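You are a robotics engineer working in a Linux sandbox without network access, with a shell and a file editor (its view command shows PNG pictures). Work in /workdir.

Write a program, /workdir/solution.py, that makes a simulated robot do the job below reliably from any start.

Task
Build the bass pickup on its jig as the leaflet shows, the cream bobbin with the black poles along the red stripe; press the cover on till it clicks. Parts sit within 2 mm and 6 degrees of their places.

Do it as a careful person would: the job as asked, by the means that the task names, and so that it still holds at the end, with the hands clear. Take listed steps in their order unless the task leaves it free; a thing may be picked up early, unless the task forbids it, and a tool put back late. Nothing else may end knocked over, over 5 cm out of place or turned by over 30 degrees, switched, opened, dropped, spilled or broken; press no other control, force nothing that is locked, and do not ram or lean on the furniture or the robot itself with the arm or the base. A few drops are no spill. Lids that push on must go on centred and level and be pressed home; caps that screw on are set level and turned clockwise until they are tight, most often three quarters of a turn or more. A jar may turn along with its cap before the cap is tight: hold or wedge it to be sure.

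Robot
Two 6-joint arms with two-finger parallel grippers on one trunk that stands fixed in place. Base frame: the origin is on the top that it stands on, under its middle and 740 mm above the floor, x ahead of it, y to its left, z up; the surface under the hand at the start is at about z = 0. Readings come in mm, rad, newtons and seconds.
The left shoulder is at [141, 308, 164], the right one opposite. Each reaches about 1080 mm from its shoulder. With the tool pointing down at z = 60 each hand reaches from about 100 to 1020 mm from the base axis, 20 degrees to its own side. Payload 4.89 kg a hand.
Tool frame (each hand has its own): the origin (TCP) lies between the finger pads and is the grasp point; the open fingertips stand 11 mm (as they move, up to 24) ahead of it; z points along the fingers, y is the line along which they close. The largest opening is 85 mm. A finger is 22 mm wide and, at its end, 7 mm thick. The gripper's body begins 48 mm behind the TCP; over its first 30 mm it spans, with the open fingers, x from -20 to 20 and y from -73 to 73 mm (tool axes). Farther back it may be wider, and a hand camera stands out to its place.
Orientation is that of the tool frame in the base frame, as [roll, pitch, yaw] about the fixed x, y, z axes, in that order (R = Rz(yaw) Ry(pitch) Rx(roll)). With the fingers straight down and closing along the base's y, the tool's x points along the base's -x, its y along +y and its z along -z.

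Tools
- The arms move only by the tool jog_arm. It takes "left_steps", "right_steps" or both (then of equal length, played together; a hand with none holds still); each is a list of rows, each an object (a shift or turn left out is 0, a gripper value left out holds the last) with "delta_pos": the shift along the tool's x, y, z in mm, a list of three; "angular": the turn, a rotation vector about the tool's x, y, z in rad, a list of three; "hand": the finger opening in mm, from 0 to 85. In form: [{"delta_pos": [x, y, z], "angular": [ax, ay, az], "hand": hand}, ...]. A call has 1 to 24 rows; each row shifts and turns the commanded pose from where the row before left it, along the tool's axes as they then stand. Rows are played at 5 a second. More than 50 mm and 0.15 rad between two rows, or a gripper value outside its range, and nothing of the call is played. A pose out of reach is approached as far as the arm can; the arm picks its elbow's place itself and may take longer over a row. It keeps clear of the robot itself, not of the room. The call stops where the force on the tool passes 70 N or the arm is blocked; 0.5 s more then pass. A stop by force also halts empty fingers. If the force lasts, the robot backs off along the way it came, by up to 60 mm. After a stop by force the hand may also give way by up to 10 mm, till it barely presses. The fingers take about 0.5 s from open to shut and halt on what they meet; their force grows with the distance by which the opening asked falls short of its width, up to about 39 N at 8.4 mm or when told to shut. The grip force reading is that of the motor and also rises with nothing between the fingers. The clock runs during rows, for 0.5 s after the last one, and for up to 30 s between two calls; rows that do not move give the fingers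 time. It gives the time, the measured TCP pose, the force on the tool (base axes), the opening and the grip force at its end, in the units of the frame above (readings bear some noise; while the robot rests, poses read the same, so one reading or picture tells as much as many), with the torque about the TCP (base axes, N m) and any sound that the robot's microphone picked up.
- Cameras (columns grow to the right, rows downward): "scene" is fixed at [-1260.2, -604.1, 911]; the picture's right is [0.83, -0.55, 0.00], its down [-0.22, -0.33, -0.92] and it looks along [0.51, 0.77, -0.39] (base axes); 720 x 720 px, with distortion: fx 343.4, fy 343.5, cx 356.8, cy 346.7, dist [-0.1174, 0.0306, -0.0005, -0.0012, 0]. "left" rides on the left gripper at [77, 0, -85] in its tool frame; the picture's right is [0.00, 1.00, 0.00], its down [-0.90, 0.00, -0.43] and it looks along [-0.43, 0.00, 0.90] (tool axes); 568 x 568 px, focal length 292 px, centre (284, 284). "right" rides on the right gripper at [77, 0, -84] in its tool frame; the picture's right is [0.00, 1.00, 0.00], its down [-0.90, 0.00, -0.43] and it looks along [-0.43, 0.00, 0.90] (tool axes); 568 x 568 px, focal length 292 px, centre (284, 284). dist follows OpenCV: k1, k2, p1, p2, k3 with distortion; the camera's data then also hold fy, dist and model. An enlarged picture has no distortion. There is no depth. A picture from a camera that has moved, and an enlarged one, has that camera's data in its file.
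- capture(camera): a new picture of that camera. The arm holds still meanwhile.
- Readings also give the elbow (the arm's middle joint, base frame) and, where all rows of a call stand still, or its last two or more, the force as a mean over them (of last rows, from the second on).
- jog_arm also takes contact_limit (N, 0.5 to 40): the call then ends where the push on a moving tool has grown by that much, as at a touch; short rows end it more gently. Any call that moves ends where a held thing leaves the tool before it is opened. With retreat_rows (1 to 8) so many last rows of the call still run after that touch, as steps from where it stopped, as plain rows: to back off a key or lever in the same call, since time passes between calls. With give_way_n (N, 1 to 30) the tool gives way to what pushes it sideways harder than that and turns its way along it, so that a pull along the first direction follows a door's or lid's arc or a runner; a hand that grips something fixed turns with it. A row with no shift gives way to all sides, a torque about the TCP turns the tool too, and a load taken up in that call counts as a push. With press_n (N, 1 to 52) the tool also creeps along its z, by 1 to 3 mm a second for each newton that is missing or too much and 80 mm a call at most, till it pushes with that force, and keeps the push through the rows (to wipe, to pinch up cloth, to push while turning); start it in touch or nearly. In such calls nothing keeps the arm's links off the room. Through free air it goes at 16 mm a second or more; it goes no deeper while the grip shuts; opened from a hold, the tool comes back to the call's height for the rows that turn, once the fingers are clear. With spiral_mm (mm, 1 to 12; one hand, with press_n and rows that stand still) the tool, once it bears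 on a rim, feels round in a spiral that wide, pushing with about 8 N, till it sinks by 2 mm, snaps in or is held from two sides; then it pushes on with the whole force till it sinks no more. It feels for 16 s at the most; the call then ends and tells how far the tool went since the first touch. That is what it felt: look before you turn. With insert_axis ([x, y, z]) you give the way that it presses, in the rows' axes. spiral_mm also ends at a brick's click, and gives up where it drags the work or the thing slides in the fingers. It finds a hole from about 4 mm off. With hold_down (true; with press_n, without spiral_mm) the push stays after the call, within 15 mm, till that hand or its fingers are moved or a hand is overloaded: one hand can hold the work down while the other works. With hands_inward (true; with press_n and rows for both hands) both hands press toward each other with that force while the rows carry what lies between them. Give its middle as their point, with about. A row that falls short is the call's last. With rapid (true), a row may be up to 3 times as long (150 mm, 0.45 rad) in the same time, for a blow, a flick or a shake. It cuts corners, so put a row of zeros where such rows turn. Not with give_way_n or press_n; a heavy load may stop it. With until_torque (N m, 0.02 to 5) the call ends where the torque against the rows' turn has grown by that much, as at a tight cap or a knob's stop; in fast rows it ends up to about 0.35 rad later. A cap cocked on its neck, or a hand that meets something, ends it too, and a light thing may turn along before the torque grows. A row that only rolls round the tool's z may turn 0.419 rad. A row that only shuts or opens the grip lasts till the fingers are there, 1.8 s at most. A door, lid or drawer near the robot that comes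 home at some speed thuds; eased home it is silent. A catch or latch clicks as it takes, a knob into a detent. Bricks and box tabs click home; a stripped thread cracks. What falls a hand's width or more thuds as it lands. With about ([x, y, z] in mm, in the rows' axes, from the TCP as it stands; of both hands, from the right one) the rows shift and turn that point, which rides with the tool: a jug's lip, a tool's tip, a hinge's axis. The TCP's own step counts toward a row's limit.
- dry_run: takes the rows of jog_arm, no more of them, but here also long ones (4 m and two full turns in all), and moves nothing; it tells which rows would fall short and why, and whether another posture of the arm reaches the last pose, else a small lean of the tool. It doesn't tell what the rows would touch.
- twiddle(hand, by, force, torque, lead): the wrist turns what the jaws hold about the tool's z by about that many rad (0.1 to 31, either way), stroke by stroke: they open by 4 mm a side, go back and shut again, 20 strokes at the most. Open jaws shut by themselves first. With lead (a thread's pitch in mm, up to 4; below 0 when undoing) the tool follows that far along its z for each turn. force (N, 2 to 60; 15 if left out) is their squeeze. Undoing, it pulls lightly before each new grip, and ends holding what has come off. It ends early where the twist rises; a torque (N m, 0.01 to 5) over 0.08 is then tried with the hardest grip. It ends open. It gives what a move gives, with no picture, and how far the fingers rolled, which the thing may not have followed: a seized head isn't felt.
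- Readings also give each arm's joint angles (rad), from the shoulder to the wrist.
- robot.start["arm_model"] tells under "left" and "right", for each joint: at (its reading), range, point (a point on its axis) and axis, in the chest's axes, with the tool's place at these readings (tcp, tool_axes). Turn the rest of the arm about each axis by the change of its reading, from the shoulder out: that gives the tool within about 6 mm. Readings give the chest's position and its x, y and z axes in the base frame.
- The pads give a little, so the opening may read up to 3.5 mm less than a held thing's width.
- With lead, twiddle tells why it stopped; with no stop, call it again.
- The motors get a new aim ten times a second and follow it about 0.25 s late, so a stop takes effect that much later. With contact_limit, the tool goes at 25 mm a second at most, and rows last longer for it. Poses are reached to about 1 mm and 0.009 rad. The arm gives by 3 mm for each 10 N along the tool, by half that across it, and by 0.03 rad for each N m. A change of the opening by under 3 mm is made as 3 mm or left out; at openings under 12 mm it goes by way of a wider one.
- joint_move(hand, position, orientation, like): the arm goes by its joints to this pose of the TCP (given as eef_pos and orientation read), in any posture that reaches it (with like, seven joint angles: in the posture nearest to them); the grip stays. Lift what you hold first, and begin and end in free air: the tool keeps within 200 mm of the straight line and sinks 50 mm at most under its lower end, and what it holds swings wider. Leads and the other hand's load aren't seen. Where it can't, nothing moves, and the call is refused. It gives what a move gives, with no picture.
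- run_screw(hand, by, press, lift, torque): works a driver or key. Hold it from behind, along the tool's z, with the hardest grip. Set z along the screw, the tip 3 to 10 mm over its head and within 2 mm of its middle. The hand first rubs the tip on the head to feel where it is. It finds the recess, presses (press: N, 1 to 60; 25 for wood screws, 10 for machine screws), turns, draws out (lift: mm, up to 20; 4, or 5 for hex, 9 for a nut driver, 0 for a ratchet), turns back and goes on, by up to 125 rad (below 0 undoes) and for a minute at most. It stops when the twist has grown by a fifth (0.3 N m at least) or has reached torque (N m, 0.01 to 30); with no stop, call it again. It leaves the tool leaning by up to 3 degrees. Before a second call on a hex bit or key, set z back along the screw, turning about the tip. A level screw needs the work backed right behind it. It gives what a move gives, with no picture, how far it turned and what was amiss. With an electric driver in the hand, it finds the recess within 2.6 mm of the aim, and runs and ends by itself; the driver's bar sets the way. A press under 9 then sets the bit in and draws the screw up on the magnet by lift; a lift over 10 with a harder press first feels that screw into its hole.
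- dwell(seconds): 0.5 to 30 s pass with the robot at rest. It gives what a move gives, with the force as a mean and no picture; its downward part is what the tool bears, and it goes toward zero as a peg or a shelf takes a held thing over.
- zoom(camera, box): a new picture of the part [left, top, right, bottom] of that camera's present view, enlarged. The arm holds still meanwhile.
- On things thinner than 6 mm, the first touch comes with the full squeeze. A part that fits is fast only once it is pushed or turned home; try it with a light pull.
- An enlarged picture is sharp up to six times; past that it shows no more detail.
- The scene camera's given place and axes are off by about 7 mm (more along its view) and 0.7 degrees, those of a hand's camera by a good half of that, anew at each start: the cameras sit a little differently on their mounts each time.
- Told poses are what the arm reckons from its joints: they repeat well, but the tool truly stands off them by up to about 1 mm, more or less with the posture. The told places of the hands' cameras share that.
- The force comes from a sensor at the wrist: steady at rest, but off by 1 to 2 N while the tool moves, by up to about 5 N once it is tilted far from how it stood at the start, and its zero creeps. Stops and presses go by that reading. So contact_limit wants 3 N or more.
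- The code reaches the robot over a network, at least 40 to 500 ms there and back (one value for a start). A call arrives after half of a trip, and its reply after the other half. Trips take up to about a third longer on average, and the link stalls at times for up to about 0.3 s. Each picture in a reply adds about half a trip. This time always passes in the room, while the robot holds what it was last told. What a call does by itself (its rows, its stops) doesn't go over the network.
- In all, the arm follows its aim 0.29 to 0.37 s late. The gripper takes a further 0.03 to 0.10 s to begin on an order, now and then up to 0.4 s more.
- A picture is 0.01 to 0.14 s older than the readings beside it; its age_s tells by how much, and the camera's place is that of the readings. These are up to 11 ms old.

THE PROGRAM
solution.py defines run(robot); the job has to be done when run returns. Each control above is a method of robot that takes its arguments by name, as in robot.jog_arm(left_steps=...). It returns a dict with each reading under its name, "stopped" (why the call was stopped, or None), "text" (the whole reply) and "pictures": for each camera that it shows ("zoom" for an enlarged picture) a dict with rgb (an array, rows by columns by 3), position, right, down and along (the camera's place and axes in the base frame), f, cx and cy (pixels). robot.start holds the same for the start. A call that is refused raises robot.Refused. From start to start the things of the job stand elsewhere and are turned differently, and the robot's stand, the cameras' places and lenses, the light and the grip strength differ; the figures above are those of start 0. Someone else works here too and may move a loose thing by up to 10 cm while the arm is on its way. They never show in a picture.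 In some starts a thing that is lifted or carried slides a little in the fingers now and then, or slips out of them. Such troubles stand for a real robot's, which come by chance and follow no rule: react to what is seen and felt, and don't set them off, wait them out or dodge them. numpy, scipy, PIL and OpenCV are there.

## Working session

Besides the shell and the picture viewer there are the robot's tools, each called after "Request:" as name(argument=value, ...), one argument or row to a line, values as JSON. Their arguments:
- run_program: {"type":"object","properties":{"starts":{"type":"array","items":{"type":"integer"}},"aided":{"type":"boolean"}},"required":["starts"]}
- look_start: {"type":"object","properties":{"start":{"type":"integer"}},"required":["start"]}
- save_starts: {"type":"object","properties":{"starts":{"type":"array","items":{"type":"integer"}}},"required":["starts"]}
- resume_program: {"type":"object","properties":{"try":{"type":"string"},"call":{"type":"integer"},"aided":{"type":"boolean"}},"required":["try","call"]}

Start 0 reads:
clock: 0.0
left_eef_pos: [399.7, 501.2, 264.5]
left_orientation: [-3.141, 0.0, -3.141]
left_force: [0.0, 0.0, 0.0]
left_moment: [0.0, 0.0, 0.0]
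left_opening: 85.3
left_finger_force: 0.0
left_joint angles: [-0.628, -0.403, 0.0, 2.098, 1.695, 1.571, -0.628]
left_elbow: [-71.1, 316.8, 555.1]
right_eef_pos: [474.8, 17.7, 258.4]
right_orientation: [3.14, 0.0, 3.14]
right_force: [0.0, 0.0, 0.0]
right_moment: [0.0, 0.0, 0.0]
right_opening: 85.3
right_finger_force: 0.1
right_joint angles: [0.588, 0.246, 0.0, 1.52, 1.766, 1.571, 0.59]
right_elbow: [141.9, -357.1, 576.0]
chest position: [0.0, 0.1, 164.1]
chest axes: [[1.0, -0.0002, 0.0], [0.0002, 1.0, 0.0], [0.0, 0.0, 1.0]]
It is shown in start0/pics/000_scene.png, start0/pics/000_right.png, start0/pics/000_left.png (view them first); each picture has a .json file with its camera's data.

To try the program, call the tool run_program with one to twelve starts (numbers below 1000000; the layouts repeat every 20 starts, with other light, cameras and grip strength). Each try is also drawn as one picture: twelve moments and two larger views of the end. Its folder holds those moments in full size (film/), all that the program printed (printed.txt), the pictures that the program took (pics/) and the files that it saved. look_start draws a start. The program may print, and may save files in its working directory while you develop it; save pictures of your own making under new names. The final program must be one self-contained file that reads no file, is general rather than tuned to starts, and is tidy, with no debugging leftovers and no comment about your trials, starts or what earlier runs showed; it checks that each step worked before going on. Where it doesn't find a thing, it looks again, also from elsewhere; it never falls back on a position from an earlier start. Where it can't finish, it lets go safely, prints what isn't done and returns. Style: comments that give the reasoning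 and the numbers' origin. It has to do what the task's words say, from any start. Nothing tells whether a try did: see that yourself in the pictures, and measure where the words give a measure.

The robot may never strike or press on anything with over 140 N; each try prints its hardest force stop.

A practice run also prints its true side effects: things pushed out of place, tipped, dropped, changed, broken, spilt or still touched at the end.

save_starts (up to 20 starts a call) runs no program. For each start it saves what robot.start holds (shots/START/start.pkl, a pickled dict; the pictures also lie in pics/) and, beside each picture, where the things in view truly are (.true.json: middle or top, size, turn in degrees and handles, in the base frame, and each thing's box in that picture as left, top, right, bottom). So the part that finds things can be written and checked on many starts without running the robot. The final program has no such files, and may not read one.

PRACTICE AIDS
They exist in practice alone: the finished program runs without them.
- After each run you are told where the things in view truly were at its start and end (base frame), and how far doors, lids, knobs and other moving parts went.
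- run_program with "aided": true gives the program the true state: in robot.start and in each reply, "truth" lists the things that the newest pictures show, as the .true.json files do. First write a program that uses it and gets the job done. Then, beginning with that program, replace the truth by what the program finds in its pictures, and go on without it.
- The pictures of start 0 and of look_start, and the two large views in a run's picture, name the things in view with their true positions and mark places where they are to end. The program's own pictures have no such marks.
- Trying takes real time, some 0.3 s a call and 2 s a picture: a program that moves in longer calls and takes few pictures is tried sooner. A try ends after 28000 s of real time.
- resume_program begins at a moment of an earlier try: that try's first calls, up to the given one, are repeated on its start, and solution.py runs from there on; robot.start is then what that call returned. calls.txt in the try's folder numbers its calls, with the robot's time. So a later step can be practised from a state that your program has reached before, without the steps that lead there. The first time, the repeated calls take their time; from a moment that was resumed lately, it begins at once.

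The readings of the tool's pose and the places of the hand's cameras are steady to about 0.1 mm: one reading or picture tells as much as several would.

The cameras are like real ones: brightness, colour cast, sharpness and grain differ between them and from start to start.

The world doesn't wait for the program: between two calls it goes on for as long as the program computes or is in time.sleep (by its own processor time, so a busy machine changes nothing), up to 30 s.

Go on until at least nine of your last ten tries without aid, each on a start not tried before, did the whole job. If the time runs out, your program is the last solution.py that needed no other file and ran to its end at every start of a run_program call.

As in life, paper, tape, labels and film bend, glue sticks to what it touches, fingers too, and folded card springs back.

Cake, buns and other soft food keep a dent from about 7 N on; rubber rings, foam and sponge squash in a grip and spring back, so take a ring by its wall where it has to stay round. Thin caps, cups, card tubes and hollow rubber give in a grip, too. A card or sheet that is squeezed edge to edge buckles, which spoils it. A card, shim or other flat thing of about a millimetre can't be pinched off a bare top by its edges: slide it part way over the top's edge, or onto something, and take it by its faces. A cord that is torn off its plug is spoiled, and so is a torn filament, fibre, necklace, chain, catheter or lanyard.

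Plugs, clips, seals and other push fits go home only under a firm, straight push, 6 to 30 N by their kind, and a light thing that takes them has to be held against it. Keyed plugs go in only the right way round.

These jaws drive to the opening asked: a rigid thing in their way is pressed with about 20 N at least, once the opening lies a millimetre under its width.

```bash
cd /workdir; ls -laR . | head -60; cat start0/pics/*.json
```

```text
.:
total 16
drwxr-xr-x  4 agent agent 4096 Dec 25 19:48 .
drwxr-xr-x 22 root  root  4096 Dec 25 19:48 ..
drwxr-xr-x  2 agent agent 4096 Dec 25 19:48 pics
drwxr-xr-x  3 agent agent 4096 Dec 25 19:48 start0

./pics:
total 8
drwxr-xr-x 2 agent agent 4096 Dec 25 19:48 .
drwxr-xr-x 4 agent agent 4096 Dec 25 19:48 ..

./start0:
total 12
drwxr-xr-x 3 agent agent 4096 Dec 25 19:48 .
drwxr-xr-x 4 agent agent 4096 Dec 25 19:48 ..
drwxr-xr-x 2 agent agent 4096 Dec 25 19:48 pics

./start0/pics:
total 1656
drwxr-xr-x 2 agent agent   4096 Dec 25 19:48 .
drwxr-xr-x 3 agent agent   4096 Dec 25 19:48 ..
-rw-r--r-- 1 agent agent    190 Jan  1  1970 000_left.json
-rw-r--r-- 1 agent agent 405807 Jan  1  1970 000_left.png
-rw-r--r-- 1 agent agent    192 Jan  1  1970 000_right.json
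-rw-r--r-- 1 agent agent 446493 Jan  1  1970 000_right.png
-rw-r--r-- 1 agent agent    276 Jan  1  1970 000_scene.json
-rw-r--r-- 1 agent agent 812814 Jan  1  1970 000_scene.png
{"position": [322.2, 500.6, 349.5], "right": [-0.0006, 1.0, -0.0], "down": [0.9025, 0.0006, 0.4308], "along": [0.4308, 0.0002, -0.9025], "f": 291.7, "cx": 284.0, "cy": 284.0, "age_s": 0.046}{"position": [397.5, 17.2, 343.3], "right": [0.0014, 1.0, 0.0003], "down": [0.9021, -0.0015, 0.4315], "along": [0.4315, -0.0004, -0.9021], "f": 291.7, "cx": 284.0, "cy": 284.0, "age_s": 0.024}{"position": [-1260.2, -604.1, 911.0], "right": [0.8348, -0.5505, 0.0], "down": [-0.2169, -0.3289, -0.9191], "along": [0.506, 0.7673, -0.3939], "f": 343.4, "cx": 356.8, "cy": 346.7, "fy": 343.5, "dist": [-0.1174, 0.0306, -0.0005, -0.0012, 0], "model": "radial", "age_s": 0.09}
```

View /workdir/start0/pics/000_scene.png

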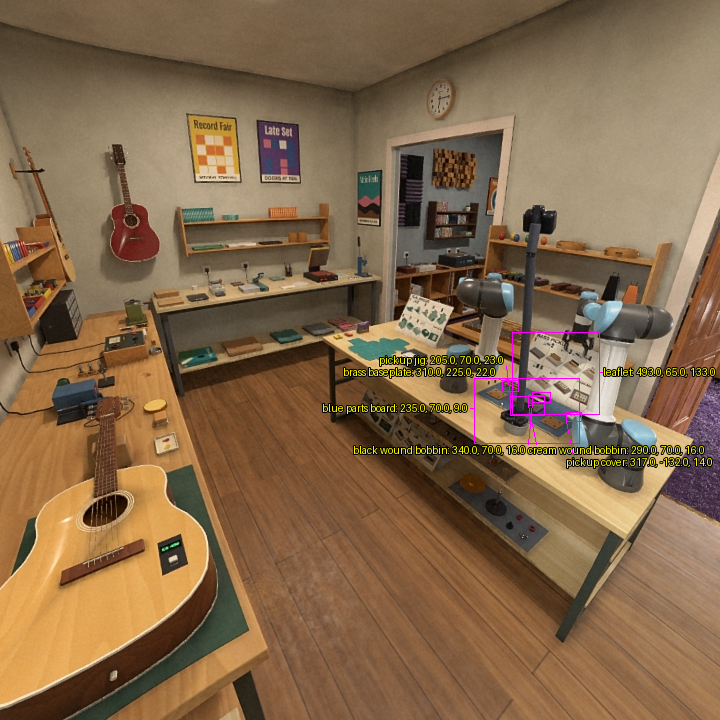

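View /workdir/start0/pics/000_right.png

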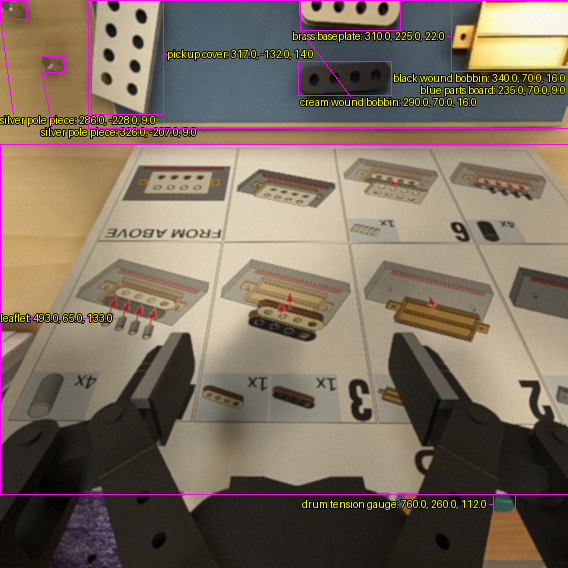

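View /workdir/start0/pics/000_left.png

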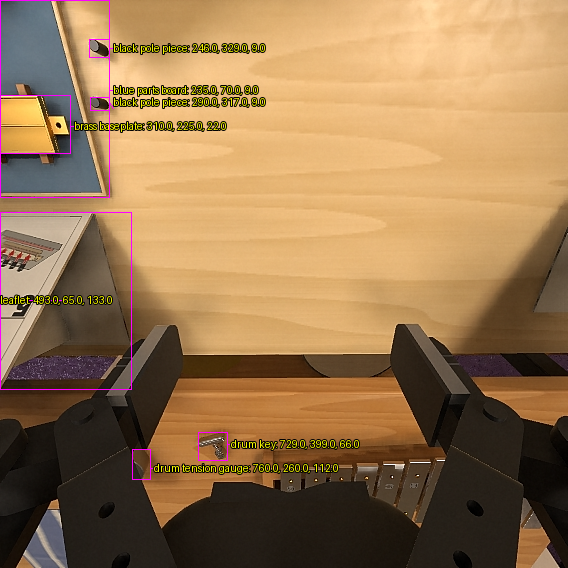

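Request:
save_starts(
  starts=[0,1,2,3,4,5,6,7,8,9,10,11,12,13,14,15,16,17,18,19],
)

```text
shots/0: start.pkl, pics/000_scene.true.json, pics/000_right.true.json, pics/000_left.true.json
shots/1: start.pkl, pics/000_scene.true.json, pics/000_right.true.json, pics/000_left.true.json
shots/2: start.pkl, pics/000_scene.true.json, pics/000_right.true.json, pics/000_left.true.json
shots/3: start.pkl, pics/000_scene.true.json, pics/000_right.true.json, pics/000_left.true.json
shots/4: start.pkl, pics/000_scene.true.json, pics/000_right.true.json, pics/000_left.true.json
shots/5: start.pkl, pics/000_scene.true.json, pics/000_right.true.json, pics/000_left.true.json
shots/6: start.pkl, pics/000_scene.true.json, pics/000_right.true.json, pics/000_left.true.json
shots/7: start.pkl, pics/000_scene.true.json, pics/000_right.true.json, pics/000_left.true.json
shots/8: start.pkl, pics/000_scene.true.json, pics/000_right.true.json, pics/000_left.true.json
shots/9: start.pkl, pics/000_scene.true.json, pics/000_right.true.json, pics/000_left.true.json
shots/10: start.pkl, pics/000_scene.true.json, pics/000_right.true.json, pics/000_left.true.json
shots/11: start.pkl, pics/000_scene.true.json, pics/000_right.true.json, pics/000_left.true.json
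shots/12: start.pkl, pics/000_scene.true.json, pics/000_right.true.json, pics/000_left.true.json
shots/13: start.pkl, pics/000_scene.true.json, pics/000_right.true.json, pics/000_left.true.json
shots/14: start.pkl, pics/000_scene.true.json, pics/000_right.true.json, pics/000_left.true.json
shots/15: start.pkl, pics/000_scene.true.json, pics/000_right.true.json, pics/000_left.true.json
shots/16: start.pkl, pics/000_scene.true.json, pics/000_right.true.json, pics/000_left.true.json
shots/17: start.pkl, pics/000_scene.true.json, pics/000_right.true.json, pics/000_left.true.json
shots/18: start.pkl, pics/000_scene.true.json, pics/000_right.true.json, pics/000_left.true.json
shots/19: start.pkl, pics/000_scene.true.json, pics/000_right.true.json, pics/000_left.true.json
```

```bash
cd /workdir; ls -R shots | head -40; nproc; free -g; python3 -c "import cv2,scipy,numpy,sys;print(cv2.__version__,scipy.__version__,numpy.__version__,sys.version)"; pip list 2>/dev/null
```

```text
shots:
0
1
10
11
12
13
14
15
16
17
18
19
2
3
4
5
6
7
8
9

shots/0:
pics
start.pkl

shots/0/pics:
000_left.json
000_left.png
000_left.true.json
000_right.json
000_right.png
000_right.true.json
000_scene.json
000_scene.png
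000_scene.true.json

shots/1:
pics
start.pkl
2
               total        used        free      shared  buff/cache   available
Mem:               3           0           3           0           0           3
Swap:              0           0           0
4.12.0 1.16.1 2.3.5 3.13.15 (main, Aug  5 2026, 12:25:43) [GCC 15.3.0]
```

```bash
cd /workdir; cat shots/0/pics/000_scene.true.json; echo; cat shots/0/pics/000_right.true.json; echo; cat shots/0/pics/000_left.true.json; python3 -c "
import pickle
d=pickle.load(open('shots/0/start.pkl','rb'))
for k,v in d.items():
    if k!='pictures': print(k,v)
print({k:list(v) for k,v in d['pictures'].items()})
"
```

```text
{"time_s": 0.0, "things": [{"name": "brass baseplate", "centre": [310.0, 225.0, 22.0], "size": [120.0, 49.0, 9.0], "yaw": -90.0, "tilt": 0, "foot_top_z": [17.0, 26.0], "box": [502, 380, 518, 391]}, {"name": "cream wound bobbin", "centre": [290.0, 70.0, 16.0], "size": [85.0, 21.0, 13.0], "yaw": -93.0, "tilt": 0, "foot_top_z": [9.0, 22.0], "box": [528, 395, 544, 405]}, {"name": "black pole piece", "centre": [246.0, 329.0, 9.0], "size": [10.0, 10.0, 17.0], "yaw": -68.0, "tilt": 0, "foot_top_z": [0.0, 17.0]}, {"name": "black pole piece", "centre": [290.0, 317.0, 9.0], "size": [10.0, 10.0, 17.0], "yaw": 93.0, "tilt": 0, "foot_top_z": [0.0, 17.0]}, {"name": "black wound bobbin", "centre": [340.0, 70.0, 16.0], "size": [85.0, 21.0, 13.0], "yaw": -87.0, "tilt": 0, "foot_top_z": [9.0, 22.0], "box": [532, 392, 550, 402]}, {"name": "silver pole piece", "centre": [286.0, -228.0, 9.0], "size": [10.0, 10.0, 17.0], "yaw": -149.0, "tilt": 0, "foot_top_z": [0.0, 17.0]}, {"name": "silver pole piece", "centre": [326.0, -207.0, 9.0], "size": [10.0, 10.0, 17.0], "yaw": -51.0, "tilt": 0, "foot_top_z": [0.0, 17.0]}, {"name": "pickup cover",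 "centre": [317.0, -132.0, 14.0], "size": [90.0, 50.0, 9.0], "yaw": -21.0, "tilt": 0, "foot_top_z": [9.0, 18.0], "box": [566, 412, 581, 421]}, {"name": "leaflet", "centre": [493.0, 65.0, 133.0], "size": [420.0, 193.0, 265.0], "yaw": -91.0, "tilt": 0, "foot_top_z": [0.0, 265.0], "box": [512, 332, 599, 414]}, {"name": "blue parts board", "centre": [235.0, 70.0, 9.0], "size": [460.0, 290.0, 17.0], "yaw": -90.0, "tilt": 0, "foot_top_z": [0.0, 17.0], "box": [474, 378, 579, 443]}, {"name": "pickup jig", "centre": [205.0, 70.0, 23.0], "size": [140.0, 80.0, 28.0], "yaw": -90.0, "tilt": 0, "foot_top_z": [9.0, 37.0], "box": [510, 396, 544, 415]}, {"name": "drum key", "centre": [729.0, 399.0, 66.0], "size": [42.0, 43.0, 12.0], "yaw": -70.0, "tilt": 0, "foot_top_z": [60.0, 72.0]}, {"name": "drum tension gauge", "centre": [760.0, 260.0, 112.0], "size": [64.0, 64.0, 104.0], "yaw": -90.0, "tilt": 0, "foot_top_z": [60.0, 164.0]}]}
{"time_s": 0.0, "things": [{"name": "brass baseplate", "centre": [310.0, 225.0, 22.0], "size": [120.0, 49.0, 9.0], "yaw": -90.0, "tilt": 0, "foot_top_z": [17.0, 26.0], "box": [451, 0, 568, 71]}, {"name": "cream wound bobbin", "centre": [290.0, 70.0, 16.0], "size": [85.0, 21.0, 13.0], "yaw": -93.0, "tilt": 0, "foot_top_z": [9.0, 22.0], "box": [300, 0, 400, 30]}, {"name": "black pole piece", "centre": [246.0, 329.0, 9.0], "size": [10.0, 10.0, 17.0], "yaw": -68.0, "tilt": 0, "foot_top_z": [0.0, 17.0]}, {"name": "black pole piece", "centre": [290.0, 317.0, 9.0], "size": [10.0, 10.0, 17.0], "yaw": 93.0, "tilt": 0, "foot_top_z": [0.0, 17.0]}, {"name": "black wound bobbin", "centre": [340.0, 70.0, 16.0], "size": [85.0, 21.0, 13.0], "yaw": -87.0, "tilt": 0, "foot_top_z": [9.0, 22.0], "box": [298, 61, 391, 95]}, {"name": "silver pole piece", "centre": [286.0, -228.0, 9.0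], "size": [10.0, 10.0, 17.0], "yaw": -149.0, "tilt": 0, "foot_top_z": [0.0, 17.0], "box": [0, 0, 26, 19]}, {"name": "silver pole piece", "centre": [326.0, -207.0, 9.0], "size": [10.0, 10.0, 17.0], "yaw": -51.0, "tilt": 0, "foot_top_z": [0.0, 17.0], "box": [41, 56, 64, 72]}, {"name": "pickup cover", "centre": [317.0, -132.0, 14.0], "size": [90.0, 50.0, 9.0], "yaw": -21.0, "tilt": 0, "foot_top_z": [9.0, 18.0], "box": [91, 0, 163, 114]}, {"name": "leaflet", "centre": [493.0, 65.0, 133.0], "size": [420.0, 193.0, 265.0], "yaw": -91.0, "tilt": 0, "foot_top_z": [0.0, 265.0], "box": [0, 144, 568, 494]}, {"name": "blue parts board", "centre": [235.0, 70.0, 9.0], "size": [460.0, 290.0, 17.0], "yaw": -90.0, "tilt": 0, "foot_top_z": [0.0, 17.0], "box": [88, 0, 568, 128]}, {"name": "pickup jig", "centre": [205.0, 70.0, 23.0], "size": [140.0, 80.0, 28.0], "yaw": -90.0, "tilt": 0, "foot_top_z": [9.0, 37.0]}, {"name": "drum key", "centre": [729.0, 399.0, 66.0], "size": [42.0, 43.0, 12.0], "yaw": -70.0, "tilt": 0, "foot_top_z": [60.0, 72.0]}, {"name": "drum tension gauge", "centre": [760.0, 260.0, 112.0], "size": [64.0, 64.0, 104.0], "yaw": -90.0, "tilt": 0, "foot_top_z": [60.0, 164.0], "box": [493, 494, 515, 513]}]}
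{"time_s": 0.0, "things": [{"name": "brass baseplate", "centre": [310.0, 225.0, 22.0], "size": [120.0, 49.0, 9.0], "yaw": -90.0, "tilt": 0, "foot_top_z": [17.0, 26.0], "box": [0, 95, 70, 153]}, {"name": "cream wound bobbin", "centre": [290.0, 70.0, 16.0], "size": [85.0, 21.0, 13.0], "yaw": -93.0, "tilt": 0, "foot_top_z": [9.0, 22.0]}, {"name": "black pole piece", "centre": [246.0, 329.0, 9.0], "size": [10.0, 10.0, 17.0], "yaw": -68.0, "tilt": 0, "foot_top_z": [0.0, 17.0], "box": [89, 39, 109, 57]}, {"name": "black pole piece", "centre": [290.0, 317.0, 9.0], "size": [10.0, 10.0, 17.0], "yaw": 93.0, "tilt": 0, "foot_top_z": [0.0, 17.0], "box": [90, 97, 109, 110]}, {"name": "black wound bobbin", "centre": [340.0, 70.0, 16.0], "size": [85.0, 21.0, 13.0], "yaw": -87.0, "tilt": 0, "foot_top_z": [9.0, 22.0]}, {"name": "silver pole piece", "centre": [286.0, -228.0, 9.0], "size": [10.0, 10.0, 17.0], "yaw": -149.0, "tilt": 0, "foot_top_z": [0.0, 17.0]}, {"name": "silver pole piece", "centre": [326.0, -207.0, 9.0], "size": [10.0, 10.0, 17.0], "yaw": -51.0, "tilt": 0, "foot_top_z": [0.0, 17.0]}, {"name": "pickup cover", "centre": [317.0, -132.0, 14.0], "size": [90.0, 50.0, 9.0], "yaw": -21.0, "tilt": 0, "foot_top_z": [9.0, 18.0]}, {"name": "leaflet", "centre": [493.0, 65.0, 133.0], "size": [420.0, 193.0, 265.0], "yaw": -91.0, "tilt": 0, "foot_top_z": [0.0, 265.0], "box": [0, 212, 131, 389]}, {"name": "blue parts board", "centre": [235.0, 70.0, 9.0], "size": [460.0, 290.0, 17.0], "yaw": -90.0, "tilt": 0, "foot_top_z": [0.0, 17.0], "box": [0, 0, 109, 197]}, {"name": "pickup jig", "centre": [205.0, 70.0, 23.0], "size": [140.0, 80.0, 28.0], "yaw": -90.0, "tilt": 0, "foot_top_z": [9.0, 37.0]}, {"name": "drum key", "centre": [729.0, 399.0, 66.0], "size": [42.0, 43.0, 12.0], "yaw": -70.0,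 "tilt": 0, "foot_top_z": [60.0, 72.0], "box": [198, 432, 227, 460]}, {"name": "drum tension gauge", "centre": [760.0, 260.0, 112.0], "size": [64.0, 64.0, 104.0], "yaw": -90.0, "tilt": 0, "foot_top_z": [60.0, 164.0], "box": [132, 449, 150, 479]}]}stopped None
text clock: 0.0
left_eef_pos: [399.7, 501.2, 264.5]
left_orientation: [-3.141, 0.0, -3.141]
left_force: [0.0, 0.0, 0.0]
left_moment: [0.0, 0.0, 0.0]
left_opening: 85.3
left_finger_force: 0.0
left_joint angles: [-0.628, -0.403, 0.0, 2.098, 1.695, 1.571, -0.628]
left_elbow: [-71.1, 316.8, 555.1]
right_eef_pos: [474.8, 17.7, 258.4]
right_orientation: [3.14, 0.0, 3.14]
right_force: [0.0, 0.0, 0.0]
right_moment: [0.0, 0.0, 0.0]
right_opening: 85.3
right_finger_force: 0.1
right_joint angles: [0.588, 0.246, 0.0, 1.52, 1.766, 1.571, 0.59]
right_elbow: [141.9, -357.1, 576.0]
chest position: [0.0, 0.1, 164.1]
chest axes: [[1.0, -0.0002, 0.0], [0.0002, 1.0, 0.0], [0.0, 0.0, 1.0]]
clock 0.0
left_eef_pos [399.7, 501.2, 264.5]
left_orientation [-3.141, 0.0, -3.141]
left_force [0.0, 0.0, 0.0]
left_moment [0.0, 0.0, 0.0]
left_opening 85.3
left_finger_force 0.0
left_joint angles [-0.628, -0.403, 0.0, 2.098, 1.695, 1.571, -0.628]
left_elbow [-71.1, 316.8, 555.1]
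right_eef_pos [474.8, 17.7, 258.4]
right_orientation [3.14, 0.0, 3.14]
right_force [0.0, 0.0, 0.0]
right_moment [0.0, 0.0, 0.0]
right_opening 85.3
right_finger_force 0.1
right_joint angles [0.588, 0.246, 0.0, 1.52, 1.766, 1.571, 0.59]
right_elbow [141.9, -357.1, 576.0]
chest position [0.0, 0.1, 164.1]
chest axes [[1.0, -0.0002, 0.0], [0.0002, 1.0, 0.0], [0.0, 0.0, 1.0]]
arm_model {'left': {'at': [-0.62814, -0.40247, 0.0, 2.09736, 1.69471, 1.57149, -0.62797], 'range': [[-2.96706, 2.96706], [-1.65806, 1.95477], [0.0, 0.0], [0.03491, 2.86234], [-1.15192, 4.76475], [-2.96706, 2.96706], [-3.05433, 3.05433]], 'point': [[60.0, 420.0, 0.0], [141.1, 308.3, 0.0], [141.1, 308.3, 0.0], [-70.6, 316.5, 391.1], [244.1, 545.1, 342.5], [318.8, 442.4, 342.5], [399.6, 501.2, 242.5]], 'axis': [[0.0, 0.0, -1.0], [-0.5877, 0.8091, 0.0], [0.0, 0.0, 0.0], [-0.5877, 0.8091, 0.0], [0.5877, -0.8091, 0.0], [0.8091, 0.5877, -0.0002], [0.0006, -0.0005, 1.0]], 'slides': [False, False, False, False, False, False, False], 'tcp': [399.5, 501.2, 100.5], 'tool_axes': [[-1.0, -0.0003, 0.0006], [-0.0003, 1.0, 0.0005], [-0.0006, 0.0005, -1.0]]}, 'right': {'at': [0.58783, 0.24522, 0.0, 1.52036, 1.76627, 1.5701, 0.58957], 'range': [[-2.96706, 2.96706], [-1.65806, 1.95477], [0.0, 0.0], [0.03491, 2.86234], [-1.15192, 4.76475], [-2.96706, 2.96706], [-3.05433, 3.05433]], 'point': [[60.0, -420.0, 0.0], [-16.5, -305.2, 0.0], [-16.5, -305.2, 0.0], [142.0, -356.9, 412.3], [462.0, -143.7, 336.5], [391.6, -38.0, 336.5], [474.8, 17.6, 236.5]], 'axis': [[0.0, 0.0, 1.0], [-0.5546, 0.8321, 0.0], [0.0, 0.0, 0.0], [-0.5546, 0.8321, 0.0], [0.5546, -0.8321, 0.0], [-0.8321, -0.5546, -0.0008], [0.0003, 0.001, -1.0]], 'slides': [False, False, False, False, False, False, False], 'tcp': [474.9, 17.7, 94.5], 'tool_axes': [[-1.0, 0.0017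, -0.0003], [0.0017, 1.0, 0.001], [0.0003, 0.001, -1.0]]}}
{'scene': ['position', 'right', 'down', 'along', 'f', 'cx', 'cy', 'fy', 'dist', 'model', 'age_s', 'rgb'], 'right': ['position', 'right', 'down', 'along', 'f', 'cx', 'cy', 'age_s', 'rgb'], 'left': ['position', 'right', 'down', 'along', 'f', 'cx', 'cy', 'age_s', 'rgb']}
```

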